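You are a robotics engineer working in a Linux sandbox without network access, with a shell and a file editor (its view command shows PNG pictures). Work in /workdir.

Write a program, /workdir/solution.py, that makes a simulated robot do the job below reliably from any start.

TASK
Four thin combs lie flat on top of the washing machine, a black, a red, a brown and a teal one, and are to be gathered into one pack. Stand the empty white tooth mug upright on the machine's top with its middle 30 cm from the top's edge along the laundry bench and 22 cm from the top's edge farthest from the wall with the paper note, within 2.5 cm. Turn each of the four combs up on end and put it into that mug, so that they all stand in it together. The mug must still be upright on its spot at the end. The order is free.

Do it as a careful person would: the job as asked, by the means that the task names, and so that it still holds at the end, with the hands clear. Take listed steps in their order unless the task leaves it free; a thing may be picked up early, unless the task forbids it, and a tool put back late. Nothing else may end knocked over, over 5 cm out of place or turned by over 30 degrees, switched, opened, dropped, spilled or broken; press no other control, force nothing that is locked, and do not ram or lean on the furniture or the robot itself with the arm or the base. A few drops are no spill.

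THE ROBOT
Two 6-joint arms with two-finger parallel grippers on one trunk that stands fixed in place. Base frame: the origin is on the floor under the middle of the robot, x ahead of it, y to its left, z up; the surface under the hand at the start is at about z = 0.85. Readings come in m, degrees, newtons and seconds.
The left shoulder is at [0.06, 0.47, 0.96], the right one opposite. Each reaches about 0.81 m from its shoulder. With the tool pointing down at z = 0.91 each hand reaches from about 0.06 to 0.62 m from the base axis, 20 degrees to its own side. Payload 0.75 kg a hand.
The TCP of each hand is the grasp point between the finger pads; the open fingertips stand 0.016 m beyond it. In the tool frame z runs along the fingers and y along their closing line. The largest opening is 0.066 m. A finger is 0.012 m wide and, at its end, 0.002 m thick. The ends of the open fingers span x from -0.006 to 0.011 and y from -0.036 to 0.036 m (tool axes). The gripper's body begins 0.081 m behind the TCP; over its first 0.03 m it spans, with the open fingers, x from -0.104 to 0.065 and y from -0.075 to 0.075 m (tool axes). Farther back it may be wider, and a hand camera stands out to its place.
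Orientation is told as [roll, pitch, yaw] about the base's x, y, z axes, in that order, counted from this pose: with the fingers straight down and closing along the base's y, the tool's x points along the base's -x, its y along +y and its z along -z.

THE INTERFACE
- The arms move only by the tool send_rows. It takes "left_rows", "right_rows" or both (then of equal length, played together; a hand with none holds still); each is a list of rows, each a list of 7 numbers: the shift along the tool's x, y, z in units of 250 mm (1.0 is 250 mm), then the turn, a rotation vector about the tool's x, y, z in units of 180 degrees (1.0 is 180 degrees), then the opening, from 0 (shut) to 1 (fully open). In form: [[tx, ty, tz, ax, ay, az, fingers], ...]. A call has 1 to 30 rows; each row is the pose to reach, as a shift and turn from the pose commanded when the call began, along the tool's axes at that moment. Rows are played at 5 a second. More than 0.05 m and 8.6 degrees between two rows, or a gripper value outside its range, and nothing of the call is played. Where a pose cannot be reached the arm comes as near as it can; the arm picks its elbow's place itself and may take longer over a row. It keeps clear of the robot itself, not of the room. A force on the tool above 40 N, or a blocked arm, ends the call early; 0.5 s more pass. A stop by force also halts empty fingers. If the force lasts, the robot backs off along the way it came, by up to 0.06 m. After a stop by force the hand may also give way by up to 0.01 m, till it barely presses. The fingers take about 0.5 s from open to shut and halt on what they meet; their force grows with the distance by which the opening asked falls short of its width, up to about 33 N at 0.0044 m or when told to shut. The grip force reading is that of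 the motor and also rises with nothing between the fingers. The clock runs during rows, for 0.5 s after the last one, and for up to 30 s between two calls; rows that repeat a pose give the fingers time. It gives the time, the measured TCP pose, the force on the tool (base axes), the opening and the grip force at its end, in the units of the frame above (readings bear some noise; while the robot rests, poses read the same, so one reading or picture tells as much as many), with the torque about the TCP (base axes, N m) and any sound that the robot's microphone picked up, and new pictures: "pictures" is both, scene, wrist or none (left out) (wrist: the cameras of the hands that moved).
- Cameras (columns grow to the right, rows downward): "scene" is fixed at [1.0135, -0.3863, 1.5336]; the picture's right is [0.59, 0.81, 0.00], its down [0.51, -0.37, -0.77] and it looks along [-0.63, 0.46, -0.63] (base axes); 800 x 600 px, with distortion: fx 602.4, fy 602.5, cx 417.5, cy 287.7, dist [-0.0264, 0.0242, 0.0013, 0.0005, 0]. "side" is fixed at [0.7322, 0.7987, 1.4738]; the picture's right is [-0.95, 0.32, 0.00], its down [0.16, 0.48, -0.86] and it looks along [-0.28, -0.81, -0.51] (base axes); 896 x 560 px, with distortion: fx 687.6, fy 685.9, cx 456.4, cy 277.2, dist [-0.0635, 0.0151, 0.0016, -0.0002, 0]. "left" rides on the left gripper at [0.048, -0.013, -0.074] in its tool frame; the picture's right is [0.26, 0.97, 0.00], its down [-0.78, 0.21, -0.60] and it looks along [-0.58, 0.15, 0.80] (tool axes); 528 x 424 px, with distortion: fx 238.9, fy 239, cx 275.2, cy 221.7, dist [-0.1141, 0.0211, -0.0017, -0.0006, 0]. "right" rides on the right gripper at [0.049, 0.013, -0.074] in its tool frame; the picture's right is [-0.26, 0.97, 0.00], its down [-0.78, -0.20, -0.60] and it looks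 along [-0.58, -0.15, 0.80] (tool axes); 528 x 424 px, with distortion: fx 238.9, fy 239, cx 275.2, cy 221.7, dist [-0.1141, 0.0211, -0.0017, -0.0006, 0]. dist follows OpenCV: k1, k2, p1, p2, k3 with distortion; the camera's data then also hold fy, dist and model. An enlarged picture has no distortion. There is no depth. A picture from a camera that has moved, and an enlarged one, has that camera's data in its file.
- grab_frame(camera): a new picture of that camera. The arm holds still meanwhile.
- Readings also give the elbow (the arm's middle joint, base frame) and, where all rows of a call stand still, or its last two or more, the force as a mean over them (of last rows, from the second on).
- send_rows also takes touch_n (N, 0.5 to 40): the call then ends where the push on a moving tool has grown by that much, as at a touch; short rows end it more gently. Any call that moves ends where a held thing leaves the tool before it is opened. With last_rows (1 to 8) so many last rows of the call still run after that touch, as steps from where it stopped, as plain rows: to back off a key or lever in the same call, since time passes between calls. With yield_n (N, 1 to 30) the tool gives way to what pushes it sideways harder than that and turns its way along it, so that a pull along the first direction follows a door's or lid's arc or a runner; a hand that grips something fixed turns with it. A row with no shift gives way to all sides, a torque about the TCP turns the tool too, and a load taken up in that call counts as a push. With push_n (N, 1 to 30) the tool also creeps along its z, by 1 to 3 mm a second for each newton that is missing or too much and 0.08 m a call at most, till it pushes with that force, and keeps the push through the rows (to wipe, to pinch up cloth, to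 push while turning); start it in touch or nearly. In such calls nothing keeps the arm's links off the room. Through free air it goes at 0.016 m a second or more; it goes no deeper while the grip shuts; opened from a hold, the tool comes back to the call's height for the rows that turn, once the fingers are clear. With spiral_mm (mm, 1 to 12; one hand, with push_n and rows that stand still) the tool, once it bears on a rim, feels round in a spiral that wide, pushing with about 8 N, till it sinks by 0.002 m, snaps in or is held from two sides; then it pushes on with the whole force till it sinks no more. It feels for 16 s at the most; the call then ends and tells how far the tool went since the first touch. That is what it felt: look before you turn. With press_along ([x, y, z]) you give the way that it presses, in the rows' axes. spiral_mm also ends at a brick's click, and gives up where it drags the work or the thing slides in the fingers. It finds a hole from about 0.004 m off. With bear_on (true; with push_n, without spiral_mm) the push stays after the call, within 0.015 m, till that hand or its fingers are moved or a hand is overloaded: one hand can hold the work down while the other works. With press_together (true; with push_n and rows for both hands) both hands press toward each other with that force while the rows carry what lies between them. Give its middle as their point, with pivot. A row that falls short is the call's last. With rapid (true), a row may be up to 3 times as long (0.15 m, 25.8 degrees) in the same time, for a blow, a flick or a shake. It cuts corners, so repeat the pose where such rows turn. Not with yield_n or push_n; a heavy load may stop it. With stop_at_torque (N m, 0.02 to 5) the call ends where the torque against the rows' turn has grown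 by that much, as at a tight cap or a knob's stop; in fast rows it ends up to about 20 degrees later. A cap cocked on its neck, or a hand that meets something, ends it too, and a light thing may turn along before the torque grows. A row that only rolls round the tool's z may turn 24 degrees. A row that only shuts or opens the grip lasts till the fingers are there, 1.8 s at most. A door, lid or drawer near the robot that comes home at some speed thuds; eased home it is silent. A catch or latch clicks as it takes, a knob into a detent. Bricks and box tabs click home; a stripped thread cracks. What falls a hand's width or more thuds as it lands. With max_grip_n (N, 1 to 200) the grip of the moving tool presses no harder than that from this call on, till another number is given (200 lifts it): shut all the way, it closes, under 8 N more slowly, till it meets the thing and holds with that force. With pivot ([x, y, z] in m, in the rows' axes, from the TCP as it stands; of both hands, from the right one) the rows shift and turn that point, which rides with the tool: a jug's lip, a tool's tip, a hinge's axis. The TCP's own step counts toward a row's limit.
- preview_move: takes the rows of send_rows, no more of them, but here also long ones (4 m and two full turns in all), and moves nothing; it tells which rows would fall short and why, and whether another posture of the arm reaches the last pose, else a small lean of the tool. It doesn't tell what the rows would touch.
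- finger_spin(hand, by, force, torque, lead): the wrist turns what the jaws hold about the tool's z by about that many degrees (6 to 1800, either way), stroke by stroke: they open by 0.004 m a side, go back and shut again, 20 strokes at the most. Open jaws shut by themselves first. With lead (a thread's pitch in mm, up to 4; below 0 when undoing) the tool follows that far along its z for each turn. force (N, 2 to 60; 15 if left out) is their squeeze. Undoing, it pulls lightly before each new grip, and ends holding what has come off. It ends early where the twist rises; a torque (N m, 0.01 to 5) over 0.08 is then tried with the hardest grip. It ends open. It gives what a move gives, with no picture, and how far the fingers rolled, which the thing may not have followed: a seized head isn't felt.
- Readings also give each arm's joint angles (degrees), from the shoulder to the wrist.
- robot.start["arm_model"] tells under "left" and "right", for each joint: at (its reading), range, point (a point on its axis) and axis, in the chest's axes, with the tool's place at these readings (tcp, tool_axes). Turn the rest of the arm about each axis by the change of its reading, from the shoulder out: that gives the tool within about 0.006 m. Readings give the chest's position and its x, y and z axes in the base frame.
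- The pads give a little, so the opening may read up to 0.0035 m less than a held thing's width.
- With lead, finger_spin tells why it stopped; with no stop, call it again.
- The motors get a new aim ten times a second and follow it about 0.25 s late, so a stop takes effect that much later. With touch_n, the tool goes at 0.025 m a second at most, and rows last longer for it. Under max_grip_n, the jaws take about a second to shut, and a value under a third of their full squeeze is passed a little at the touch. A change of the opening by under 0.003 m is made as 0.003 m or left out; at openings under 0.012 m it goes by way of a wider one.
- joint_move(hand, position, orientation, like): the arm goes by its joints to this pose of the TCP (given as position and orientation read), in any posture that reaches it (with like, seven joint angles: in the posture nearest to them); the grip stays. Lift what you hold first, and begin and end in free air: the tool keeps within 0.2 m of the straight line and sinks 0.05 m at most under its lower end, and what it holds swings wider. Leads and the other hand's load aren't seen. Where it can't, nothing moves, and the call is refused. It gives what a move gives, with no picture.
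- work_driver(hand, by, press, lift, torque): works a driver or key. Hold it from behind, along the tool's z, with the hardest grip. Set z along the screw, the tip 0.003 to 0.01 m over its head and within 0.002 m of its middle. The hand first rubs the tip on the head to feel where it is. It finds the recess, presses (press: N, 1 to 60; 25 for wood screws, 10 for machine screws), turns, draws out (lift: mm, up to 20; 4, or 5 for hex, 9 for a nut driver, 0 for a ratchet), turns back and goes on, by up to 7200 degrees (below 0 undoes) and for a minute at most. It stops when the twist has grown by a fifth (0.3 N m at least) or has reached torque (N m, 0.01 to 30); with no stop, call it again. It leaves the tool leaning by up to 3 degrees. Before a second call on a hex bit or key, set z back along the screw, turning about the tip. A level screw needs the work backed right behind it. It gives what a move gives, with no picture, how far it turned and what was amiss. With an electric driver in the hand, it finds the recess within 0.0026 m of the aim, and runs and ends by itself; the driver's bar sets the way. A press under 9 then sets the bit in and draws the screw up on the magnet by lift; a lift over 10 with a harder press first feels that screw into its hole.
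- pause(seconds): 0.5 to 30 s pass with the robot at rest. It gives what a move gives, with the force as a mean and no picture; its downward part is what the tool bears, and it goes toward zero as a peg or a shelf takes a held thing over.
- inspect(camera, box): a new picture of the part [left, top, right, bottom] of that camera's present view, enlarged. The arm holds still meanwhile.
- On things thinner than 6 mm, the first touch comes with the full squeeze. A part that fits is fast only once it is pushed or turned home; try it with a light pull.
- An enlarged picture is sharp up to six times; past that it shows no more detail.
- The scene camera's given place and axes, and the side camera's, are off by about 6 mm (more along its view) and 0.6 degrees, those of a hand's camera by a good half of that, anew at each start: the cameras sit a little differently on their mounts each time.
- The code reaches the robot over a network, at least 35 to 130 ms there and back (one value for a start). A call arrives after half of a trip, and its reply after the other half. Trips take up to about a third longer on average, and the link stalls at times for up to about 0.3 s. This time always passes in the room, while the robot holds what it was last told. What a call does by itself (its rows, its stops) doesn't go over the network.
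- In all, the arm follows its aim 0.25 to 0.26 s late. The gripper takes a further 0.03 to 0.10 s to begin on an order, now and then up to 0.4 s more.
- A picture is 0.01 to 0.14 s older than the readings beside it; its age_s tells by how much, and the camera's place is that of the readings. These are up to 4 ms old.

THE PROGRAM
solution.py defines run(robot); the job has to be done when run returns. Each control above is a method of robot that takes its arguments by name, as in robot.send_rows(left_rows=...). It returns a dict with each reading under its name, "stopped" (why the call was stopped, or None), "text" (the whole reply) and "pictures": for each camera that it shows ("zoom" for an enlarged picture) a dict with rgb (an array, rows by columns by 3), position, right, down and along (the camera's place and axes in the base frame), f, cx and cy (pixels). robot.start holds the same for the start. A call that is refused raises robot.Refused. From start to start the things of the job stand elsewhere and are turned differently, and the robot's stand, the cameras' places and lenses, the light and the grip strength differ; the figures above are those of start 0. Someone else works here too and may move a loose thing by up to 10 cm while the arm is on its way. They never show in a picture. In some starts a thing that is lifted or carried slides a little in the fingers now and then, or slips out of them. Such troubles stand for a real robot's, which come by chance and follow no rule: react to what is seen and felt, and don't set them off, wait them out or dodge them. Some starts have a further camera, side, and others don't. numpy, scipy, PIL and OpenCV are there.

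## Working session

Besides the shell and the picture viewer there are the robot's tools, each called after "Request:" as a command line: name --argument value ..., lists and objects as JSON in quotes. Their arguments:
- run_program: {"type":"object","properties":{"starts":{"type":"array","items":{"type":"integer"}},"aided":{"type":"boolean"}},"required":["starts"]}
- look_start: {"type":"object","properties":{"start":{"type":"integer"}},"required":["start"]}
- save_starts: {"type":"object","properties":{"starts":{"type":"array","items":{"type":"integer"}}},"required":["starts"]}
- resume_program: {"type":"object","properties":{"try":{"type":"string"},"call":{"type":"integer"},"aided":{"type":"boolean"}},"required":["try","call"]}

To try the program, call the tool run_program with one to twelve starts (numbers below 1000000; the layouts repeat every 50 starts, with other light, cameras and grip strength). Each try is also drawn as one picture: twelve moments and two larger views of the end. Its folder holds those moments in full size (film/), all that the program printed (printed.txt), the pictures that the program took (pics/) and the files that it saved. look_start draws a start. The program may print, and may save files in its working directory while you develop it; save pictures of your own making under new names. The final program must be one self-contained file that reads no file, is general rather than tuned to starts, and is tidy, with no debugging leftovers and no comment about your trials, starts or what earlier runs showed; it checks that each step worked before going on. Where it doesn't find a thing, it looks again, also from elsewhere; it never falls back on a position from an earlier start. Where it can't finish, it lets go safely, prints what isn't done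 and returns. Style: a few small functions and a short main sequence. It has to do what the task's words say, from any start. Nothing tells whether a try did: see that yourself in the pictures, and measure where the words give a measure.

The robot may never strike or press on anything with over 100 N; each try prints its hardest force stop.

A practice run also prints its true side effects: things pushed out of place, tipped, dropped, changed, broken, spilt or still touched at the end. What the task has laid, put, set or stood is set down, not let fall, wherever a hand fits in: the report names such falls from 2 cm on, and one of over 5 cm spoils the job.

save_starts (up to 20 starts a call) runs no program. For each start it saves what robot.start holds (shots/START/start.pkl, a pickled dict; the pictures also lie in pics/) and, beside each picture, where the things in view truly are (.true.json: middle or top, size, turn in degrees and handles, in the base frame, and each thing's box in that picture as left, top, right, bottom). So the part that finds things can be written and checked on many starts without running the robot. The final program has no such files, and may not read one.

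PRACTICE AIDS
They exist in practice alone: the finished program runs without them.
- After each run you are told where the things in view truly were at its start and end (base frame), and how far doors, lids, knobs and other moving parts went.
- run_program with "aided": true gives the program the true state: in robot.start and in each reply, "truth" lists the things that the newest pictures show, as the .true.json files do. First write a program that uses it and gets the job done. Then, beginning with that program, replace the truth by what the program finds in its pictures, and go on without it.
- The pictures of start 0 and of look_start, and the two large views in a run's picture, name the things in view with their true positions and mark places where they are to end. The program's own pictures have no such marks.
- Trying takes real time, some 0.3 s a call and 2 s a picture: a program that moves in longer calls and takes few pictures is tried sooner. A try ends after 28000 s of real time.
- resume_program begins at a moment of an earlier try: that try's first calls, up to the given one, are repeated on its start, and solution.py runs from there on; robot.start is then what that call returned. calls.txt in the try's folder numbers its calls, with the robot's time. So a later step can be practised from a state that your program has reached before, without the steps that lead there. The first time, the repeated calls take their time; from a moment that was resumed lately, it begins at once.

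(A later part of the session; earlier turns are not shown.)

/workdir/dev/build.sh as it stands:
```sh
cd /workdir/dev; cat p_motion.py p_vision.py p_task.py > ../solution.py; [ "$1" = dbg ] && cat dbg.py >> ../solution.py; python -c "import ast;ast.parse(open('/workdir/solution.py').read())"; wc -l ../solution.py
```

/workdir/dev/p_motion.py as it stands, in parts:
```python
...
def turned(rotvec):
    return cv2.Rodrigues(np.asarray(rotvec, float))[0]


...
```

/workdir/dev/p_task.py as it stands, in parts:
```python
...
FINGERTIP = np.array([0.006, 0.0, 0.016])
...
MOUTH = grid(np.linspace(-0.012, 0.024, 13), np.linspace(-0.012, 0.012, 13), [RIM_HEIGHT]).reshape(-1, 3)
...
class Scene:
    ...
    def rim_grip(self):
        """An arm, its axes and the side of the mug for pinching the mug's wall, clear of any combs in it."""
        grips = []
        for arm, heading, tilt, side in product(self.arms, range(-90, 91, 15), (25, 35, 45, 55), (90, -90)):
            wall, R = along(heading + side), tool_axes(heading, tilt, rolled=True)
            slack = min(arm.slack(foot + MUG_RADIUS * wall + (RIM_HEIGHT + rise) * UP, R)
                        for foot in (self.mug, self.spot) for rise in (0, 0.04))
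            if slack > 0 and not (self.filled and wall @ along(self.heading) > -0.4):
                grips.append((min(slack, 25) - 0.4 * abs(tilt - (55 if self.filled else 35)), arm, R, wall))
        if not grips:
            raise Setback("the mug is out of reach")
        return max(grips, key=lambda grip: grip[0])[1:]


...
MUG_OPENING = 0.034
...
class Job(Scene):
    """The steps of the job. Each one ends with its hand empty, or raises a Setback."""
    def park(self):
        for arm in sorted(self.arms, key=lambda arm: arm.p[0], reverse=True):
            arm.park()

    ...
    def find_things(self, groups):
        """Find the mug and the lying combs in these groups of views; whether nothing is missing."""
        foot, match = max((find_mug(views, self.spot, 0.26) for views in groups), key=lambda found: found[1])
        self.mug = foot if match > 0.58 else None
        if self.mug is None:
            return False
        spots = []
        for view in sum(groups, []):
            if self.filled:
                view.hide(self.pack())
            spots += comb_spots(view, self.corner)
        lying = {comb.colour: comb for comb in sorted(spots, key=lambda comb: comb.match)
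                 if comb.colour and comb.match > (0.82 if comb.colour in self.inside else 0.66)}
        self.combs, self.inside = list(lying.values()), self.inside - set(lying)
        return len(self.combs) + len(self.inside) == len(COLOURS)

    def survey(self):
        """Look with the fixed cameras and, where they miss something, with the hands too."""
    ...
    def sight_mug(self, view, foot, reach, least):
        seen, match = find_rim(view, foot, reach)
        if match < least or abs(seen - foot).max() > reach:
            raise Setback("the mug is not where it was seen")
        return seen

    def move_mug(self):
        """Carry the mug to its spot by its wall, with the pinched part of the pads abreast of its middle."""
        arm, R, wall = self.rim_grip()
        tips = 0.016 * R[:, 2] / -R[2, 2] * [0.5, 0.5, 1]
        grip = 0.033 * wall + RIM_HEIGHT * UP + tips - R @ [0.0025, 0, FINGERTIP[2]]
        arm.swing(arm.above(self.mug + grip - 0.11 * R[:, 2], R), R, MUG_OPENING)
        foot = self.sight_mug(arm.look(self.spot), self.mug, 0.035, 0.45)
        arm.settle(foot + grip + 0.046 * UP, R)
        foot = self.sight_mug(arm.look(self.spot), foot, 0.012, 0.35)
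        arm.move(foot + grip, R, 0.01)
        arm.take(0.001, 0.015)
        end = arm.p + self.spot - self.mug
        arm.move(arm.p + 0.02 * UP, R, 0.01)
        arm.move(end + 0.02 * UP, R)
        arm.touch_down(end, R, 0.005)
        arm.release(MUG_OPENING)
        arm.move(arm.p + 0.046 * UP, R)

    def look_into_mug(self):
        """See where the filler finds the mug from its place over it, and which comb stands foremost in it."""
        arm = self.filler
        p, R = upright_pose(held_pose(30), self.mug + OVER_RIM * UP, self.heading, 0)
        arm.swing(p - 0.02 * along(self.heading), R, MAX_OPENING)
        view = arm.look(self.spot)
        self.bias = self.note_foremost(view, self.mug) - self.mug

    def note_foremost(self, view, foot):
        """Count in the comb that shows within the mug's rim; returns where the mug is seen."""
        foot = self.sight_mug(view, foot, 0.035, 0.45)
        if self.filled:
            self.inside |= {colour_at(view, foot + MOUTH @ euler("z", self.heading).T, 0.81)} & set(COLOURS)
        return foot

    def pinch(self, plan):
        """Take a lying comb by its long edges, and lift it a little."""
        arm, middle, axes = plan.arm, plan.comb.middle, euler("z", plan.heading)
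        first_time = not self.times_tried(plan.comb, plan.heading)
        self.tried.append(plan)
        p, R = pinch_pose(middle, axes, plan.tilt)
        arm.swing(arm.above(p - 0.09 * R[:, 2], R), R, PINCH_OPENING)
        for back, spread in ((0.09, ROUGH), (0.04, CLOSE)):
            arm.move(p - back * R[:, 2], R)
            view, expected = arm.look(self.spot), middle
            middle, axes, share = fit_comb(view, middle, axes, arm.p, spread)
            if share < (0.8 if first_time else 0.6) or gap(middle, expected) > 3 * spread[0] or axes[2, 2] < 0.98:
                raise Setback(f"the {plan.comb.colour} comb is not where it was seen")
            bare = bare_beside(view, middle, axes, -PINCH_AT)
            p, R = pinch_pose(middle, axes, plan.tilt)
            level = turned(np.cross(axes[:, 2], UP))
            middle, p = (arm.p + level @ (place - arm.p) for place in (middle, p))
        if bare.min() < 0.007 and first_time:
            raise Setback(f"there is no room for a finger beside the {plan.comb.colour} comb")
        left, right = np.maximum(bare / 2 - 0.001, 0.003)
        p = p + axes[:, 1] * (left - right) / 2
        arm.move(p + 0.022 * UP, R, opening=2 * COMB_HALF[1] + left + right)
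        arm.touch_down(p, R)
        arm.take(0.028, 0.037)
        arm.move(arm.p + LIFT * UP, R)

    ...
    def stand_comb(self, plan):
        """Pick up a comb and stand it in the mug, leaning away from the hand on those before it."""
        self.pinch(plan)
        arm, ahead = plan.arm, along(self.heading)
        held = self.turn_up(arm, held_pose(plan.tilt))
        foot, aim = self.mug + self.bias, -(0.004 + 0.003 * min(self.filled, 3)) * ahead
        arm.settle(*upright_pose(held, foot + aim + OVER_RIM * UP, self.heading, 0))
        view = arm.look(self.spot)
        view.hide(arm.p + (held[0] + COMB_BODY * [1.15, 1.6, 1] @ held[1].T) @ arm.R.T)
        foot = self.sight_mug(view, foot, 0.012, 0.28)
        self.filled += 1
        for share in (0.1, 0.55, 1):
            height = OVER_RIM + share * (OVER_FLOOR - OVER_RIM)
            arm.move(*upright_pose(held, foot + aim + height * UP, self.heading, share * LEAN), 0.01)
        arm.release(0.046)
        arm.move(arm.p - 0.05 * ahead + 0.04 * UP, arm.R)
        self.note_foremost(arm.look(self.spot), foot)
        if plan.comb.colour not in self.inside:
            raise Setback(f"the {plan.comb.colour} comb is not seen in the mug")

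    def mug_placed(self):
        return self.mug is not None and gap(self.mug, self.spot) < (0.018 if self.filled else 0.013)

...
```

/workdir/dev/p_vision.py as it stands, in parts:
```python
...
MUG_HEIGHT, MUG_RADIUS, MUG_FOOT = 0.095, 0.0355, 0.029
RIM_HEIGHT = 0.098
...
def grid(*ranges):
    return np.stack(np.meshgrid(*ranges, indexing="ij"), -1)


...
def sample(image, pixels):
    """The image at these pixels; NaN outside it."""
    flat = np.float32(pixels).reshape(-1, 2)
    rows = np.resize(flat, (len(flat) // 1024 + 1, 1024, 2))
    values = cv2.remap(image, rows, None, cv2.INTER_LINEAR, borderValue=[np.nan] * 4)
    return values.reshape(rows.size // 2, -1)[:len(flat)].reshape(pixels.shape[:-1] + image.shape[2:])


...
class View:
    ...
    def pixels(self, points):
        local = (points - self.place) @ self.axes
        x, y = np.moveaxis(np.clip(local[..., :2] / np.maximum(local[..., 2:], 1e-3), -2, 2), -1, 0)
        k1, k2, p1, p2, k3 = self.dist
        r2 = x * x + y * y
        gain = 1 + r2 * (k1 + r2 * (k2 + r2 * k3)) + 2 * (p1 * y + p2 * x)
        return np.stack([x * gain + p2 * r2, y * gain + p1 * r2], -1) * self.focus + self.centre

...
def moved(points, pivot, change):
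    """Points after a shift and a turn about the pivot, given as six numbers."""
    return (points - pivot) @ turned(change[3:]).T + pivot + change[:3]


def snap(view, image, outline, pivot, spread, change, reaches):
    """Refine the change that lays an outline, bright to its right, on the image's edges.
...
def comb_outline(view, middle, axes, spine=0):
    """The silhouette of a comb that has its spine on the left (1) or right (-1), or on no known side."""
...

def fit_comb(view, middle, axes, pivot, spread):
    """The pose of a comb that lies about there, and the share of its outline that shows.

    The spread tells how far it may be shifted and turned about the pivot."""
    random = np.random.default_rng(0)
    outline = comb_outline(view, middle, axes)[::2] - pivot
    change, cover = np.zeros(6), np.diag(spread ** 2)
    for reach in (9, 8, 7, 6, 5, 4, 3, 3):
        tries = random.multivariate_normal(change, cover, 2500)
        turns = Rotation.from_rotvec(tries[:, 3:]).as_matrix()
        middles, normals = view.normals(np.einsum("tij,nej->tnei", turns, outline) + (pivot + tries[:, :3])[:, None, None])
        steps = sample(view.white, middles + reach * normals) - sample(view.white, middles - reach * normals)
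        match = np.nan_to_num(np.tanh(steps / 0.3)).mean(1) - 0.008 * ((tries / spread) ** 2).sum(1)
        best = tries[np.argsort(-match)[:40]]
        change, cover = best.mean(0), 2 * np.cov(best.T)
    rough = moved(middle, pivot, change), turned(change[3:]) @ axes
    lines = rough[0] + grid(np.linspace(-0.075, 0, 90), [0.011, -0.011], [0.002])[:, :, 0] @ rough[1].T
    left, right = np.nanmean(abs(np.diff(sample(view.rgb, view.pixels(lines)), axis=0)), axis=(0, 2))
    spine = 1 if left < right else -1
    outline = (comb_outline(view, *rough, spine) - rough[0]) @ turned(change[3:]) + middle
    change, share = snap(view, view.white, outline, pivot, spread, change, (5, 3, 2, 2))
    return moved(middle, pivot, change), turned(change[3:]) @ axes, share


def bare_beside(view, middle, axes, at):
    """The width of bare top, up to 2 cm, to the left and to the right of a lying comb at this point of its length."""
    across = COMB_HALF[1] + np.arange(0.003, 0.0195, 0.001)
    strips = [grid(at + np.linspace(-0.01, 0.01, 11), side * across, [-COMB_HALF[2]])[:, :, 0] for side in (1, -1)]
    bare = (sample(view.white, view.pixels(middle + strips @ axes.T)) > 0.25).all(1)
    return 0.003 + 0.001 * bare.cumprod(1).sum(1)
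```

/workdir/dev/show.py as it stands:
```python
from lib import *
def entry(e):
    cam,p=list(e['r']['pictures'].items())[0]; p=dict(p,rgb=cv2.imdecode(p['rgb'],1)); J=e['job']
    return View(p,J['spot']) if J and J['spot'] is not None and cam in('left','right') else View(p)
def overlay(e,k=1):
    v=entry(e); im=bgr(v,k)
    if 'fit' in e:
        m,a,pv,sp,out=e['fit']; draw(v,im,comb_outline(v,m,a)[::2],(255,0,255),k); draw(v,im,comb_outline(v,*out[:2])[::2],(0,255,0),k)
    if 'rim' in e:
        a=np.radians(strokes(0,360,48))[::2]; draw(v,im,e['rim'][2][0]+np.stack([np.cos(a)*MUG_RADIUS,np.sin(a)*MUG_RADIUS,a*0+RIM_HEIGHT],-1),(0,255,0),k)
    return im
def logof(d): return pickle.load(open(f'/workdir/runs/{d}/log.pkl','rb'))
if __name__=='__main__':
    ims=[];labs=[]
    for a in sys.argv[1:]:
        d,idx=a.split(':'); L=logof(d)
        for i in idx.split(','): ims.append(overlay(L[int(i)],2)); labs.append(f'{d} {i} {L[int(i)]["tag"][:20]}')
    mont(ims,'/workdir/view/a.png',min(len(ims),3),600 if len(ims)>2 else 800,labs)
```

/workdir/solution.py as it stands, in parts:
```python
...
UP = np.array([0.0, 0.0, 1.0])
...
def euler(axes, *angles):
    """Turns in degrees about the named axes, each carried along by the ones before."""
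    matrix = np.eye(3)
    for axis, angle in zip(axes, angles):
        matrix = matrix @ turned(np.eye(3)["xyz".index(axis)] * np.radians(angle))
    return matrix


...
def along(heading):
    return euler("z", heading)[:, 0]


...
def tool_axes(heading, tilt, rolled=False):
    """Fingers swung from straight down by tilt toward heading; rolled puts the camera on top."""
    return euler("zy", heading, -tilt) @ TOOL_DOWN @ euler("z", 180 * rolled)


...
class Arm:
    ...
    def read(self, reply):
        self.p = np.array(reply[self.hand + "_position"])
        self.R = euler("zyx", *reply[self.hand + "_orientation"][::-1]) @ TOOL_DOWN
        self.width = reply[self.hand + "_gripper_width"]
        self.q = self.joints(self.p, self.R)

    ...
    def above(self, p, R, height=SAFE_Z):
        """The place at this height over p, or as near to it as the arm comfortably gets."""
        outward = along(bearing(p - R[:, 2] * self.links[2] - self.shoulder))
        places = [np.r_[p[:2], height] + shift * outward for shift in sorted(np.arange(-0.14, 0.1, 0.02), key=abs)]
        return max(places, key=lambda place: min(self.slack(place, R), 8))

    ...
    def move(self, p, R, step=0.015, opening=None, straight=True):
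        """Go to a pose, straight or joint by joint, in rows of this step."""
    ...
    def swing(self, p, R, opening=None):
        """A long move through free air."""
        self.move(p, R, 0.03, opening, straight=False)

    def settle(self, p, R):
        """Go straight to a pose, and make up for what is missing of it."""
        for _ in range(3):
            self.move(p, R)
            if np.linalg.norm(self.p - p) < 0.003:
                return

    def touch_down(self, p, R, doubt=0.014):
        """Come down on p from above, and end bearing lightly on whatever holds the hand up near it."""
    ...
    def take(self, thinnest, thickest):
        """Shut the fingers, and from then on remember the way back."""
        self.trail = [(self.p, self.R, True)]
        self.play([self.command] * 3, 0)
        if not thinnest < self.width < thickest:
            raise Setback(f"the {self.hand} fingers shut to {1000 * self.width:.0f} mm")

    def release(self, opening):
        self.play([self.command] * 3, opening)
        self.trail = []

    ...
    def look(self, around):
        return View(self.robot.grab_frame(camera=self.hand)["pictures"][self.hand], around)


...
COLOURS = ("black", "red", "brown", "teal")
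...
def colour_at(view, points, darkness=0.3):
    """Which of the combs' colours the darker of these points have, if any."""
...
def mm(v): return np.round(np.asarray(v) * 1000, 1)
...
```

```bash
cd /workdir/dev; cat > t_fit3.py <<'E'
from show import *
import glob,sys
cv2.setNumThreads(1)
def fit3(view, middle, axes, pivot, spread, drop, reaches=(5,3,2,2), prior=0.008):
    random = np.random.default_rng(0)
    outline = comb_outline(view, middle, axes)[:48 if drop else 60:2] - pivot
    change, cover = np.zeros(6), np.diag(spread ** 2)
    for reach in (9, 8, 7, 6, 5, 4, 3, 3):
        tries = random.multivariate_normal(change, cover, 2500)
        turns = Rotation.from_rotvec(tries[:, 3:]).as_matrix()
        middles, normals = view.normals(np.einsum("tij,nej->tnei", turns, outline) + (pivot + tries[:, :3])[:, None, None])
        steps = sample(view.white, middles + reach * normals) - sample(view.white, middles - reach * normals)
        match = np.nan_to_num(np.tanh(steps / 0.3)).mean(1) - prior * ((tries / spread) ** 2).sum(1)
        best = tries[np.argsort(-match)[:40]]
        change, cover = best.mean(0), 2 * np.cov(best.T)
    rough = moved(middle, pivot, change), turned(change[3:]) @ axes
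    lines = rough[0] + grid(np.linspace(-0.075, 0, 90), [0.011, -0.011], [0.002])[:, :, 0] @ rough[1].T
    left, right = np.nanmean(abs(np.diff(sample(view.rgb, view.pixels(lines)), axis=0)), axis=(0, 2))
    spine = 1 if left < right else -1
    outline = (comb_outline(view, *rough, spine) - rough[0]) @ turned(change[3:]) + middle
    change, share = snap(view, view.white, outline, pivot, spread, change, reaches)
    return moved(middle, pivot, change), turned(change[3:]) @ axes, share
HARD={'013_start16':[58,83],'013_start17':[36,39,42,45,48,52,56],'010_start4':[11,12],'011_start12':[18],'011_start8':[40]}
if __name__=='__main__':
  for d,idx in HARD.items():
    L=logof(d)
    for i in idx:
        e=L[i]; v=entry(e); m,a,pv,sp,out=e['fit']; s=f'{d[4:]} {i} '
        for args in ((0,),(1,),(1,(10,5,3,2,2)),(1,(16,8,4,2,2))):
            o=fit3(v,m,a,pv,sp,*args); s+=' | %.2f %s'%(o[2],np.round(1000*((o[0]-o[1][:,0]*0.055)-(m-a[:,0]*0.055))@a).astype(int))
        print(s)
E
python t_fit3.py
```

```text
start16 58  | 0.68 [-16 -12  -9] | 1.00 [  7 -11  -7] | 0.93 [ 11 -11  -7] | 0.93 [ 11 -11  -7]
start16 83  | 0.72 [-16 -12 -10] | 1.00 [  8 -12  -7] | 0.93 [ 11 -11  -7] | 0.93 [ 11 -11  -7]
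start17 36  | 0.76 [-14  -3  -9] | 0.93 [ 7 -2 -7] | 0.93 [ 7 -2 -7] | 0.93 [ 7 -2 -7]
start17 39  | 0.85 [-18  -3  -4] | 0.93 [ 7 -2 -7] | 0.93 [ 7 -2 -7] | 0.93 [ 7 -2 -7]
start17 42  | 0.85 [-20  -3  -1] | 0.93 [ 7 -2 -7] | 0.93 [ 7 -2 -7] | 0.93 [ 7 -2 -7]
start17 45  | 0.84 [-20  -3  -1] | 0.93 [ 7 -2 -7] | 0.93 [ 7 -2 -7] | 0.93 [ 7 -2 -7]
start17 48  | 0.80 [-14  -2  -9] | 0.93 [ 6 -2 -7] | 0.93 [ 6 -2 -7] | 0.93 [ 6 -2 -7]
start17 52  | 0.92 [-15  -5  -8] | 0.93 [ 8 -5 -9] | 0.93 [ 8 -5 -9] | 0.93 [ 8 -5 -9]
start17 56  | 0.91 [-18  -2  -7] | 0.99 [-1 -2 -7] | 0.93 [ 3 -2 -6] | 0.93 [ 3 -2 -6]
start4 11  | 1.00 [-8  9 -1] | 0.83 [-1  9 -1] | 0.83 [-1  9 -1] | 1.00 [-8  9 -2]
start4 12  | 1.00 [-2  0 -1] | 0.87 [ 3  0 -1] | 1.00 [-2  0 -1] | 1.00 [-2  0 -1]
start12 18  | 0.96 [ -3   5 -10] | 0.80 [ 3  5 -9] | 0.96 [ -3   5 -10] | 0.96 [ -3   5 -10]
start8 40  | 0.99 [-8 -4 -4] | 0.86 [-1 -4 -3] | 0.86 [-1 -4 -3] | 0.99 [-8 -4 -4]
```

```bash
cd /workdir/dev; python - <<'E'
def sub(f,a,b):
    s=open(f).read(); assert s.count(a)==1,(f,a,s.count(a)); open(f,'w').write(s.replace(a,b))
s=open('p_vision.py').read()
a=s.index('def fit_comb('); b=s.index('def bare_beside(')
new='''def search(view, outline, pivot, spread):
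    """Roughly, the change that lays an outline on the edges of something dark."""
    random = np.random.default_rng(0)
    change, cover = np.zeros(6), np.diag(spread ** 2)
    for reach in (9, 8, 7, 6, 5, 4, 3, 3):
        tries = random.multivariate_normal(change, cover, 2500)
        points = np.einsum("tij,nej->tnei", Rotation.from_rotvec(tries[:, 3:]).as_matrix(), outline - pivot)
        middles, normals = view.normals(points + (pivot + tries[:, :3])[:, None, None])
        steps = sample(view.white, middles + reach * normals) - sample(view.white, middles - reach * normals)
        match = np.nan_to_num(np.tanh(steps / 0.3)).mean(1) - 0.008 * ((tries / spread) ** 2).sum(1)
        best = tries[np.argsort(-match)[:40]]
        change, cover = best.mean(0), 2 * np.cov(best.T)
    return change


def fit_comb(view, middle, axes, pivot, spread):
    """The pose of a comb that lies about there, and the share of its outline that shows.

    The spread tells how far it may be shifted and turned about the pivot. A stronger edge can be
    mistaken for the comb's near end, so an unclear fit is tried again without that end."""
    whole, fits = comb_outline(view, middle, axes), []
    for outline, favour in ((whole[::2], 0), (whole[:-12:2], 0.03)):
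        change = search(view, outline, pivot, spread)
        rough = moved(middle, pivot, change), turned(change[3:]) @ axes
        lines = rough[0] + grid(np.linspace(-0.075, 0, 90), [0.011, -0.011], [0.002])[:, :, 0] @ rough[1].T
        left, right = np.nanmean(abs(np.diff(sample(view.rgb, view.pixels(lines)), axis=0)), axis=(0, 2))
        outline = (comb_outline(view, *rough, 1 if left < right else -1) - rough[0]) @ turned(change[3:]) + middle
        change, share = snap(view, view.white, outline, pivot, spread, change, (5, 3, 2, 2))
        fits.append((share + favour, (moved(middle, pivot, change), turned(change[3:]) @ axes, share)))
        if share > 0.95:
            break
    return max(fits, key=lambda fit: fit[0])[1]


'''
open('p_vision.py','w').write(s[:a]+new+s[b:])
sub('p_task.py',"(0.8 if first_time else 0.6)","(0.8 if first_time else 0.7)")
E
cat > t_fit4.py <<'E'
from show import *
import glob
cv2.setNumThreads(1)
n=0
for d in sorted(glob.glob('/workdir/runs/011*')+glob.glob('/workdir/runs/013*')):
    d=d.split('/')[-1]; L=logof(d)
    for i,e in enumerate(L):
        if 'fit' in e and e['fit'][4][2]<=0.955:
            v=entry(e); m,a,pv,sp,out=e['fit']; o=fit_comb(v,m,a,pv,sp); n+=1
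            dd=[np.round(1000*((o[0]+k*o[1][:,0])-(out[0]+k*out[1][:,0]))@a).astype(int) for k in(-0.055,0.083)]
            if abs(np.array(dd)).max()>2: print(d[4:],i,e['tag'][5:12],'%.2f -> %.2f'%(out[2],o[2]),*dd)
print(n)
E
python t_fit4.py
cat > e5.py <<'E'

def exp_move(J, target, L, fwd, tilt0):
    grips = []
    for arm, heading, tilt, side in product(J.arms, range(-90, 91, 15), (25, 35, 45, 55), (90, -90)):
        wall, R = along(heading + side), tool_axes(heading, tilt, rolled=True)
        slack = min(arm.slack(foot + MUG_RADIUS * wall + (RIM_HEIGHT + rise) * UP, R) for foot in (J.mug, target) for rise in (0, 0.04))
        if slack > 0: grips.append((min(slack, 12) - 0.6 * abs(tilt - tilt0) + 0.01 * slack, arm, R, wall, heading, tilt, slack))
    _, arm, R, wall, heading, tilt, slack = max(grips, key=lambda g: g[0])
    grip = 0.033 * wall + RIM_HEIGHT * UP + L * R[:, 2] * [fwd, fwd, 1] - R @ [0.0025, 0, 0.016]
    arm.swing(arm.above(J.mug + grip - 0.11 * R[:, 2], R), R, MUG_OPENING)
    foot = J.sight_mug(arm.look(J.spot), J.mug, 0.035, 0.3)
    arm.settle(foot + grip + 0.046 * UP, R)
    foot = J.sight_mug(arm.look(J.spot), foot, 0.014, 0.25)
    arm.move(foot + grip, R, 0.01); m0 = arm.p - foot - grip
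    arm.take(0.001, 0.02); w = arm.width
    end = arm.p + target - J.mug
    arm.move(arm.p + 0.02 * UP, R, 0.01); w2 = arm.width
    arm.move(end + 0.02 * UP, R)
    arm.touch_down(end, R, 0.005)
    miss = arm.p - end
    arm.release(MUG_OPENING)
    arm.move(arm.p + 0.046 * UP, R)
    J.park(); J.survey()
    e = J.mug - target
    print('RES L', L, 'fwd', fwd, 'tilt', tilt, arm.hand, 'h', heading, 'sl %.0f' % slack, 'zmiss %.1f' % (1000 * m0[2]), 'w %.1f %.1f' % (1000 * w, 1000 * w2), 'err ahead %.0f wall %.0f' % (1000 * e @ along(heading), 1000 * e @ wall), 'handmiss', mm([miss @ along(heading), miss @ wall, miss[2]]))

def _run(robot):
    J = Job(robot); J.park(); J.survey()
    k = 0
    for v in [(0.018, 0.7, 30), (0.018, 0.7, 30), (0.018, 0.3, 30), (0.018, 0.3, 30), (0.018, 0.7, 50), (0.018, 0.7, 50), (0.018, 0.3, 50), (0.018, 0.3, 50), (0.013, 0.7, 30), (0.013, 0.7, 30)]:
        try:
            exp_move(J, J.spot + [-0.06 * (k % 2), 0, 0], *v); k += 1
        except Setback as e:
            print('RES setback', v, e); J.park(); J.survey()
E
sh build.sh dbg; cat e5.py >> ../solution.py
```

```text
start12 19 pinch<s 0.48 -> 0.59 [ 12  -5 -13] [13  5 -8]
start28 16 turn_up 0.90 -> 0.87 [ 3  0 -1] [ 3  0 -1]
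start7 70 turn_up 0.64 -> 0.66 [ 4 -2 -2] [ 4 -1 -1]
start7 73 turn_up 0.40 -> 0.71 [-20   5  23] [-19   3   4]
start13 23 turn_up 0.88 -> 0.88 [ 5  0 -1] [ 5  0 -1]
start14 41 pinch<s 0.92 -> 0.93 [5 0 0] [ 5  0 -2]
start16 53 turn_up 0.92 -> 0.90 [3 0 0] [ 3  0 -1]
start16 58 pinch<s 0.69 -> 1.00 [24  0  2] [ 24   2 -12]
start16 83 pinch<s 0.74 -> 1.00 [24  0  3] [ 24   2 -13]
start17 8 pinch<s 0.20 -> 0.20 [0 0 0] [ 0 -6  0]
start17 36 pinch<r 0.76 -> 0.93 [21  1  2] [ 21   0 -11]
start17 39 pinch<r 0.85 -> 0.93 [25  1 -4] [ 25   1 -12]
start17 42 pinch<r 0.85 -> 0.93 [26  1 -6] [ 26   1 -13]
start17 45 pinch<r 0.84 -> 0.93 [26  1 -6] [ 26   1 -13]
start17 48 pinch<r 0.79 -> 0.93 [21  0  2] [ 21   1 -11]
start17 52 pinch<r 0.92 -> 0.93 [24  1  0] [24  0 -9]
start17 56 pinch<r 0.91 -> 0.99 [17  0  1] [17  0 -9]
start18 16 turn_up 0.87 -> 0.90 [-4  0  0] [-4  0  1]
89
894 ../solution.py
```

Request:
run_program --starts '[16,15,19,14]' --aided true

```text
start 16: the program ran to its end; ended at 392 s after 222 calls; force stops 0; side effects: none; picture: runs/014_start16/film.png
truly, at the start (base frame, m): tooth mug middle [0.473, 0.0, 0.899], turned -90.0 degrees; washing machine top top [0.7, 0.11, 0.85], turned -90.0 degrees; comb middle [0.457, -0.157, 0.852], turned 174.0 degrees; comb middle [0.525, -0.083, 0.852], turned -4.0 degrees; comb middle [0.471, 0.133, 0.852], turned -14.0 degrees; comb middle [0.633, 0.215, 0.852], turned -83.0 degrees; wristwatch middle [0.566, -0.237, 0.855], turned 170.0 degrees
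truly, at the end (base frame, m): tooth mug middle [0.513, -0.006, 0.899], turned -121.0 degrees; washing machine top top [0.7, 0.11, 0.85], turned -90.0 degrees; comb middle [0.457, -0.157, 0.852], turned 174.0 degrees; comb middle [0.525, -0.083, 0.852], turned -4.0 degrees; comb middle [0.471, 0.133, 0.852], turned -14.0 degrees; comb middle [0.633, 0.215, 0.852], turned -83.0 degrees

start 15: the program ran to its end; ended at 344 s after 202 calls; force stops 0; side effects: none; picture: runs/014_start15/film.png
truly, at the start (base frame, m): tooth mug middle [0.454, -0.066, 0.899], turned -171.0 degrees; washing machine top top [0.7, 0.06, 0.85], turned -90.0 degrees; comb middle [0.5, -0.251, 0.852], turned 0.0 degrees; comb middle [0.512, -0.173, 0.852], turned -13.0 degrees; comb middle [0.497, 0.096, 0.852], turned -27.0 degrees; comb middle [0.58, 0.19, 0.852], turned -2.0 degrees; wristwatch middle [0.533, -0.318, 0.855], turned 170.0 degrees
truly, at the end (base frame, m): tooth mug middle [0.584, -0.048, 0.899], turned -149.0 degrees; washing machine top top [0.7, 0.06, 0.85], turned -90.0 degrees; comb middle [0.5, -0.251, 0.852], turned 0.0 degrees; comb middle [0.512, -0.173, 0.852], turned -13.0 degrees; comb middle [0.497, 0.096, 0.852], turned -27.0 degrees; comb middle [0.58, 0.19, 0.852], turned -2.0 degrees; cleaning cloth middle [0.437, 0.458, 0.851], its own corners [[0.321, 0.567, 0.851], [0.327, 0.349, 0.851], [0.547, 0.354, 0.851], [0.541, 0.572, 0.851]], 100% lying open; wristwatch middle [0.533, -0.318, 0.855], turned 170.0 degrees

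start 19: the program ran to its end; ended at 345 s after 205 calls; force stops 0; side effects: none; picture: runs/014_start19/film.png
truly, at the start (base frame, m): tooth mug middle [0.373, 0.006, 0.899], turned -95.0 degrees; washing machine top top [0.65, 0.11, 0.85], turned -90.0 degrees; comb middle [0.479, -0.17, 0.852], turned 0.0 degrees; comb middle [0.479, -0.1, 0.852], turned 0.0 degrees; comb middle [0.479, 0.15, 0.852], turned 0.0 degrees; comb middle [0.613, 0.176, 0.852], turned -77.0 degrees; wristwatch middle [0.512, -0.237, 0.855], turned 170.0 degrees; cleaning cloth middle [0.387, 0.508, 0.851], its own corners [[0.271, 0.617, 0.851], [0.277, 0.399, 0.851], [0.497, 0.404, 0.851], [0.491, 0.622, 0.851]], 100% lying open
truly, at the end (base frame, m): tooth mug middle [0.468, -0.002, 0.899], turned -43.0 degrees; washing machine top top [0.65, 0.11, 0.85], turned -90.0 degrees; comb middle [0.479, -0.17, 0.852], turned 0.0 degrees; comb middle [0.479, -0.1, 0.852], turned 0.0 degrees; comb middle [0.479, 0.15, 0.852], turned 0.0 degrees; comb middle [0.613, 0.176, 0.852], turned -77.0 degrees; wristwatch middle [0.512, -0.237, 0.855], turned 170.0 degrees; cleaning cloth middle [0.387, 0.508, 0.851], its own corners [[0.271, 0.617, 0.851], [0.277, 0.399, 0.851], [0.497, 0.404, 0.851], [0.491, 0.622, 0.851]], 100% lying open

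start 14: the program ran to its end; ended at 330 s after 199 calls; force stops 0; side effects: none; picture: runs/014_start14/film.png
truly, at the start (base frame, m): tooth mug middle [0.34, 0.017, 0.899], turned -90.0 degrees; washing machine top top [0.6, 0.16, 0.85], turned -90.0 degrees; comb middle [0.4, -0.153, 0.852], turned 0.0 degrees; comb middle [0.415, -0.077, 0.852], turned 18.0 degrees; comb middle [0.377, 0.149, 0.852], turned 2.0 degrees; comb middle [0.414, 0.291, 0.852], turned 46.0 degrees; wristwatch middle [0.433, -0.22, 0.855], turned 170.0 degrees; washing machine soap drawer middle [0.377, -0.108, 0.742], slid to 0.0 (shut 0.0, open 0.2)
truly, at the end (base frame, m): tooth mug middle [0.485, 0.042, 0.899], turned -81.0 degrees; washing machine top top [0.6, 0.16, 0.85], turned -90.0 degrees; comb middle [0.4, -0.153, 0.852], turned 0.0 degrees; comb middle [0.415, -0.077, 0.852], turned 18.0 degrees; comb middle [0.377, 0.149, 0.852], turned 2.0 degrees; comb middle [0.414, 0.291, 0.852], turned 46.0 degrees; wristwatch middle [0.433, -0.22, 0.855], turned 170.0 degrees; cleaning cloth middle [0.337, 0.558, 0.851], its own corners [[0.221, 0.667, 0.851], [0.227, 0.449, 0.851], [0.447, 0.454, 0.851], [0.441, 0.672, 0.851]], 100% lying open
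truly, parts that move: washing machine soap drawer slides from 0 (shut) to 200 (open) mm: 0 at the start, 0 to 0 on the way, 0 at the end; washing machine program dial turns from 0 (shut) to 315 (open) degrees: -0 at the start, -0 to -0 on the way, -0 at the end
```

```bash
cd /workdir/runs; for s in 16 15 19 14; do echo == $s; grep -E "^RES" 014_start$s/printed.txt | cut -c5-200; done
```

```text
== 16
L 0.018 fwd 0.7 tilt 45 left h -60 sl 13 zmiss -0.9 w 6.4 6.1 err ahead 6 wall 4 handmiss [ 1.1 -0.3  0.9]
L 0.018 fwd 0.7 tilt 45 right h 60 sl 15 zmiss 0.8 w 1.6 1.6 err ahead 8 wall -12 handmiss [3.2 1.  0.7]
L 0.018 fwd 0.3 tilt 45 left h -60 sl 14 zmiss 0.3 w 7.0 5.1 err ahead 12 wall 1 handmiss [1.9 0.2 1.7]
L 0.018 fwd 0.3 tilt 45 right h 60 sl 14 zmiss 2.2 w 1.9 1.6 err ahead 4 wall 3 handmiss [1.7 2.6 2.5]
L 0.018 fwd 0.7 tilt 55 left h -15 sl 26 zmiss 3.7 w 7.7 6.1 err ahead 17 wall 9 handmiss [2.  0.2 4.4]
L 0.018 fwd 0.7 tilt 55 left h -15 sl 22 zmiss 3.7 w 8.6 6.4 err ahead 18 wall 2 handmiss [ 1.3 -1.5  5.6]
L 0.018 fwd 0.3 tilt 55 left h -15 sl 27 zmiss 5.2 w 5.1 4.5 err ahead 1 wall 3 handmiss [0.4 1.1 2.2]
L 0.018 fwd 0.3 tilt 55 left h -15 sl 26 zmiss 5.3 w 8.0 5.8 err ahead 16 wall -5 handmiss [ 1.3 -0.5  5.2]
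L 0.013 fwd 0.7 tilt 45 left h -60 sl 14 zmiss -3.5 w 8.0 6.7 err ahead 9 wall 5 handmiss [ 0.4 -1.1  5. ]
L 0.013 fwd 0.7 tilt 45 right h 60 sl 16 zmiss 0.9 w 1.6 1.3 err ahead -9 wall 3 handmiss [1.2 2.  0.7]
== 15
L 0.018 fwd 0.7 tilt 35 right h 15 sl 18 zmiss -0.2 w 6.7 5.9 err ahead 11 wall 9 handmiss [3.3 1.1 4.4]
setback (0.018, 0.7, 30) the mug is not where it was seen
L 0.018 fwd 0.3 tilt 45 right h 60 sl 18 zmiss 3.4 w 6.7 5.4 err ahead 6 wall 4 handmiss [ 1.9 -0.2 -0.5]
L 0.018 fwd 0.3 tilt 35 right h 15 sl 18 zmiss 1.4 w 3.4 3.4 err ahead 2 wall -0 handmiss [1.7 0.7 0.8]
L 0.018 fwd 0.7 tilt 55 right h 0 sl 37 zmiss 2.0 w 6.6 5.3 err ahead 10 wall -15 handmiss [ 2.2 -0.6  0.9]
L 0.018 fwd 0.7 tilt 55 right h 0 sl 37 zmiss 1.3 w 7.5 5.3 err ahead 12 wall -5 handmiss [ 2.3 -0.3  2.4]
L 0.018 fwd 0.3 tilt 55 right h 0 sl 32 zmiss 2.9 w 7.5 5.6 err ahead 13 wall -5 handmiss [1.9 0.5 2.5]
L 0.018 fwd 0.3 tilt 55 right h 0 sl 37 zmiss 3.6 w 2.6 2.1 err ahead -2 wall 2 handmiss [1.3 0.3 3.3]
L 0.013 fwd 0.7 tilt 35 right h 15 sl 19 zmiss -0.5 w 5.4 5.3 err ahead 6 wall -3 handmiss [2.4 1.1 1.2]
L 0.013 fwd 0.7 tilt 35 right h 15 sl 18 zmiss 0.4 w 5.1 5.1 err ahead 6 wall -2 handmiss [3.4 1.5 0.2]
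== 19
L 0.018 fwd 0.7 tilt 35 right h 15 sl 19 zmiss 0.7 w 4.2 3.9 err ahead 3 wall 3 handmiss [ 2.  -1.3  0.3]
L 0.018 fwd 0.7 tilt 35 right h 15 sl 18 zmiss 0.7 w 5.0 5.0 err ahead -3 wall 1 handmiss [ 0.3 -0.3  0.3]
L 0.018 fwd 0.3 tilt 35 right h 15 sl 19 zmiss -0.0 w 5.6 5.3 err ahead -3 wall 4 handmiss [ 1.  -0.2  0.6]
L 0.018 fwd 0.3 tilt 35 right h 15 sl 22 zmiss 1.2 w 5.3 5.3 err ahead -4 wall -0 handmiss [ 1.1 -1.7  0.6]
L 0.018 fwd 0.7 tilt 55 right h 0 sl 35 zmiss 7.4 w 7.6 4.5 err ahead 27 wall 5 handmiss [ 2.  -1.3  6. ]
L 0.018 fwd 0.7 tilt 55 right h 0 sl 29 zmiss 7.4 w 7.6 4.5 err ahead 24 wall 7 handmiss [ 1.4 -0.9  7. ]
L 0.018 fwd 0.3 tilt 55 right h 0 sl 35 zmiss 9.8 w 3.9 2.8 err ahead 13 wall 2 handmiss [ 2.8 -1.3  4.8]
L 0.018 fwd 0.3 tilt 55 right h 0 sl 32 zmiss 9.4 w 4.2 3.9 err ahead 4 wall -0 handmiss [ 1.  -1.8  3.9]
L 0.013 fwd 0.7 tilt 35 right h 15 sl 19 zmiss -1.0 w 3.6 3.4 err ahead 1 wall 8 handmiss [ 1.6 -0.1  2.4]
L 0.013 fwd 0.7 tilt 35 right h 15 sl 21 zmiss -0.3 w 5.0 5.0 err ahead -3 wall -1 handmiss [ 1.2 -0.9  0.3]
== 14
L 0.018 fwd 0.7 tilt 35 left h 0 sl 41 zmiss -0.6 w 4.7 4.7 err ahead 8 wall -2 handmiss [ 1.7 -0.9  2.1]
L 0.018 fwd 0.7 tilt 35 left h 0 sl 38 zmiss 1.6 w 4.4 4.4 err ahead 7 wall 2 handmiss [-0.1 -2.6  0.1]
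setback (0.018, 0.3, 30) the mug is not where it was seen
L 0.018 fwd 0.3 tilt 35 left h 0 sl 35 zmiss 1.4 w 5.9 5.3 err ahead 2 wall 5 handmiss [ 0.7 -1.3  2.5]
L 0.018 fwd 0.7 tilt 55 left h 15 sl 46 zmiss 4.6 w 7.6 1.7 err ahead 9 wall -0 handmiss [ 1.7 -2.8 10.8]
L 0.018 fwd 0.7 tilt 55 left h 15 sl 45 zmiss 4.5 w 7.8 6.7 err ahead 5 wall 3 handmiss [0.7 0.  3.8]
L 0.018 fwd 0.3 tilt 55 left h 15 sl 45 zmiss 5.8 w 5.5 5.5 err ahead -5 wall -12 handmiss [-1.1 -1.4  0.9]
L 0.018 fwd 0.3 tilt 55 left h 15 sl 45 zmiss 6.3 w 6.3 5.3 err ahead -3 wall -6 handmiss [0.9 0.4 0.7]
L 0.013 fwd 0.7 tilt 35 left h -90 sl 40 zmiss -1.5 w 5.5 5.5 err ahead 6 wall -8 handmiss [ 2.2 -0.3 -0.5]
L 0.013 fwd 0.7 tilt 35 left h -90 sl 41 zmiss -0.4 w 3.6 3.6 err ahead 6 wall -5 handmiss [ 1.4 -1.3 -0.2]
```

```bash
cd /workdir/dev; python - <<'E'
def sub(f,a,b):
    s=open(f).read(); assert s.count(a)==1,(f,a,s.count(a)); open(f,'w').write(s.replace(a,b))
sub('p_task.py','''        tips = 0.016 * R[:, 2] / -R[2, 2] * [0.5, 0.5, 1]
        grip = 0.033 * wall + RIM_HEIGHT * UP + tips - R @ [0.0025, 0, FINGERTIP[2]]
''','''        grip = 0.033 * wall + RIM_HEIGHT * UP + 0.017 * R[:, 2] * [0.4, 0.4, 1] - R @ [0.0025, 0, FINGERTIP[2]]
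''')
sub('p_task.py',"min(slack, 25) - 0.4 * abs(tilt - (55 if self.filled else 35)), arm","min(slack, 12) + 0.01 * slack - 0.6 * abs(tilt - (45 if self.filled else 33)), arm")
sub('p_task.py',"(0.018 if self.filled else 0.013)","(0.018 if self.filled else 0.014)")
sub('p_task.py','''        self.bias = self.note_foremost(view, self.mug) - self.mug

    def note_foremost(self, view, foot):
        """Count in the comb that shows within the mug's rim; returns where the mug is seen."""
        foot = self.sight_mug(view, foot, 0.035, 0.45)
        if self.filled:
            self.inside |= {colour_at(view, foot + MOUTH @ euler("z", self.heading).T, 0.81)} & set(COLOURS)
        return foot
''','''        self.bias = self.note_foremost(view, self.mug, set(COLOURS) - {comb.colour for comb in self.combs}) - self.mug

    def note_foremost(self, view, foot, colours):
        """Count in a comb of these colours that shows within the mug's rim; returns where the mug is seen."""
        foot = self.sight_mug(view, foot, 0.035, 0.45)
        self.inside |= colours & {colour_at(view, foot + MOUTH @ euler("z", self.heading).T, 0.81)}
        self.filled = max(self.filled, len(self.inside))
        return foot
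''')
sub('p_task.py',"self.note_foremost(arm.look(self.spot), foot)","self.note_foremost(arm.look(self.spot), foot, {plan.comb.colour})")
sub('p_task.py','''            if self.filled:
                self.look_into_mug()
                self.park()
''','''            if self.bias is not None and self.mug_placed():
                self.look_into_mug()
                self.park()
''')
E
cat > e6.py <<'E'

_run0 = _run
def _run(robot):
    robot.start['pictures'].pop('side', None)
    _run0(robot)
    J = NOW['J']
    for off in ([-0.07, 0.04, 0], [0.02, -0.08, 0]):
        try:
            print('EXP offset', off)
            J.spot = J.spot + off; J.move_mug(); J.park(); J.survey()
            print('EXP back')
            J.move_mug(); J.park(); J.survey()
        except Setback as e:
            print('EXP setback', e); J.park(); J.survey()
E
sh build.sh dbg; cat e6.py >> ../solution.py
```

```text
893 ../solution.py
```

Request:
run_program --starts '[16,17,13]' --aided true

```text
start 16: the program ran to its end; ended at 514 s after 298 calls; force stops 0; side effects: none; picture: runs/015_start16/film.png
truly, at the start (base frame, m): tooth mug middle [0.473, 0.0, 0.899], turned -90.0 degrees; washing machine top top [0.7, 0.11, 0.85], turned -90.0 degrees; comb middle [0.457, -0.157, 0.852], turned 174.0 degrees; comb middle [0.525, -0.083, 0.852], turned -4.0 degrees; comb middle [0.471, 0.133, 0.852], turned -14.0 degrees; comb middle [0.633, 0.215, 0.852], turned -83.0 degrees; wristwatch middle [0.566, -0.237, 0.855], turned 170.0 degrees
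truly, at the end (base frame, m): tooth mug middle [0.591, -0.027, 0.899], turned -87.0 degrees; washing machine top top [0.7, 0.11, 0.85], turned -90.0 degrees; comb middle [0.608, -0.03, 0.934], turned 174.0 degrees; comb middle [0.604, -0.024, 0.934], turned -5.0 degrees; comb middle [0.612, -0.029, 0.934], turned 168.0 degrees; comb middle [0.6, -0.021, 0.935], turned -174.0 degrees

start 17: the program ran to its end; ended at 492 s after 306 calls; force stops 0; side effects: none; picture: runs/015_start17/film.png
truly, at the start (base frame, m): tooth mug middle [0.402, -0.044, 0.899], turned 42.0 degrees; washing machine top top [0.65, 0.06, 0.85], turned -90.0 degrees; comb middle [0.408, -0.22, 0.852], turned 0.0 degrees; comb middle [0.408, -0.15, 0.852], turned 0.0 degrees; comb middle [0.408, 0.1, 0.852], turned 0.0 degrees; comb middle [0.534, 0.172, 0.852], turned 81.0 degrees; wristwatch middle [0.441, -0.287, 0.855], turned 170.0 degrees
truly, at the end (base frame, m): tooth mug middle [0.514, -0.057, 0.899], turned 104.0 degrees; washing machine top top [0.65, 0.06, 0.85], turned -90.0 degrees; comb middle [0.508, -0.041, 0.934], turned -77.0 degrees; comb middle [0.509, -0.036, 0.934], turned -77.0 degrees; comb middle [0.507, -0.046, 0.934], turned 105.0 degrees; comb middle [0.511, -0.05, 0.934], turned -72.0 degrees; wristwatch middle [0.441, -0.287, 0.855], turned 170.0 degrees; cleaning cloth middle [0.387, 0.458, 0.851], its own corners [[0.271, 0.567, 0.851], [0.277, 0.349, 0.851], [0.497, 0.354, 0.851], [0.491, 0.572, 0.851]], 100% lying open
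truly, parts that move: washing machine soap drawer slides from 0 (shut) to 200 (open) mm: 0 at the start, 0 to 0 on the way, 0 at the end

start 13: the program ran to its end; ended at 413 s after 245 calls; force stops 0; side effects: none; picture: runs/015_start13/film.png
truly, at the start (base frame, m): tooth mug middle [0.288, 0.05, 0.899], turned -90.0 degrees; washing machine top top [0.6, 0.16, 0.85], turned -90.0 degrees; comb middle [0.295, -0.156, 0.852], turned 91.0 degrees; comb middle [0.337, -0.031, 0.852], turned 180.0 degrees; comb middle [0.396, 0.159, 0.852], turned -103.0 degrees; comb middle [0.377, 0.311, 0.852], turned -13.0 degrees; wristwatch middle [0.381, -0.187, 0.855], turned 170.0 degrees
truly, at the end (base frame, m): tooth mug middle [0.478, 0.052, 0.899], turned -125.0 degrees; washing machine top top [0.6, 0.16, 0.85], turned -90.0 degrees; comb middle [0.489, 0.039, 0.934], turned -47.0 degrees; comb middle [0.485, 0.042, 0.934], turned -47.0 degrees; comb middle [0.493, 0.037, 0.934], turned 133.0 degrees; comb middle [0.484, 0.047, 0.934], turned 133.0 degrees; wristwatch middle [0.381, -0.187, 0.855], turned 170.0 degrees; cleaning cloth middle [0.337, 0.558, 0.851], its own corners [[0.221, 0.667, 0.851], [0.227, 0.449, 0.851], [0.447, 0.454, 0.851], [0.441, 0.672, 0.851]], 100% lying open
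truly, parts that move: washing machine soap drawer slides from 0 (shut) to 200 (open) mm: 0 at the start, 0 to 0 on the way, 0 at the end; washing machine program dial turns from 0 (shut) to 315 (open) degrees: -0 at the start, -0 to -0 on the way, -0 at the end; washing machine power button slides from 0 (shut) to 2 (open) mm: -0 at the start, -0 to -0 on the way, -0 at the end; washing machine start button slides from 0 (shut) to 2 (open) mm: -0 at the start, -0 to -0 on the way, -0 at the end
```

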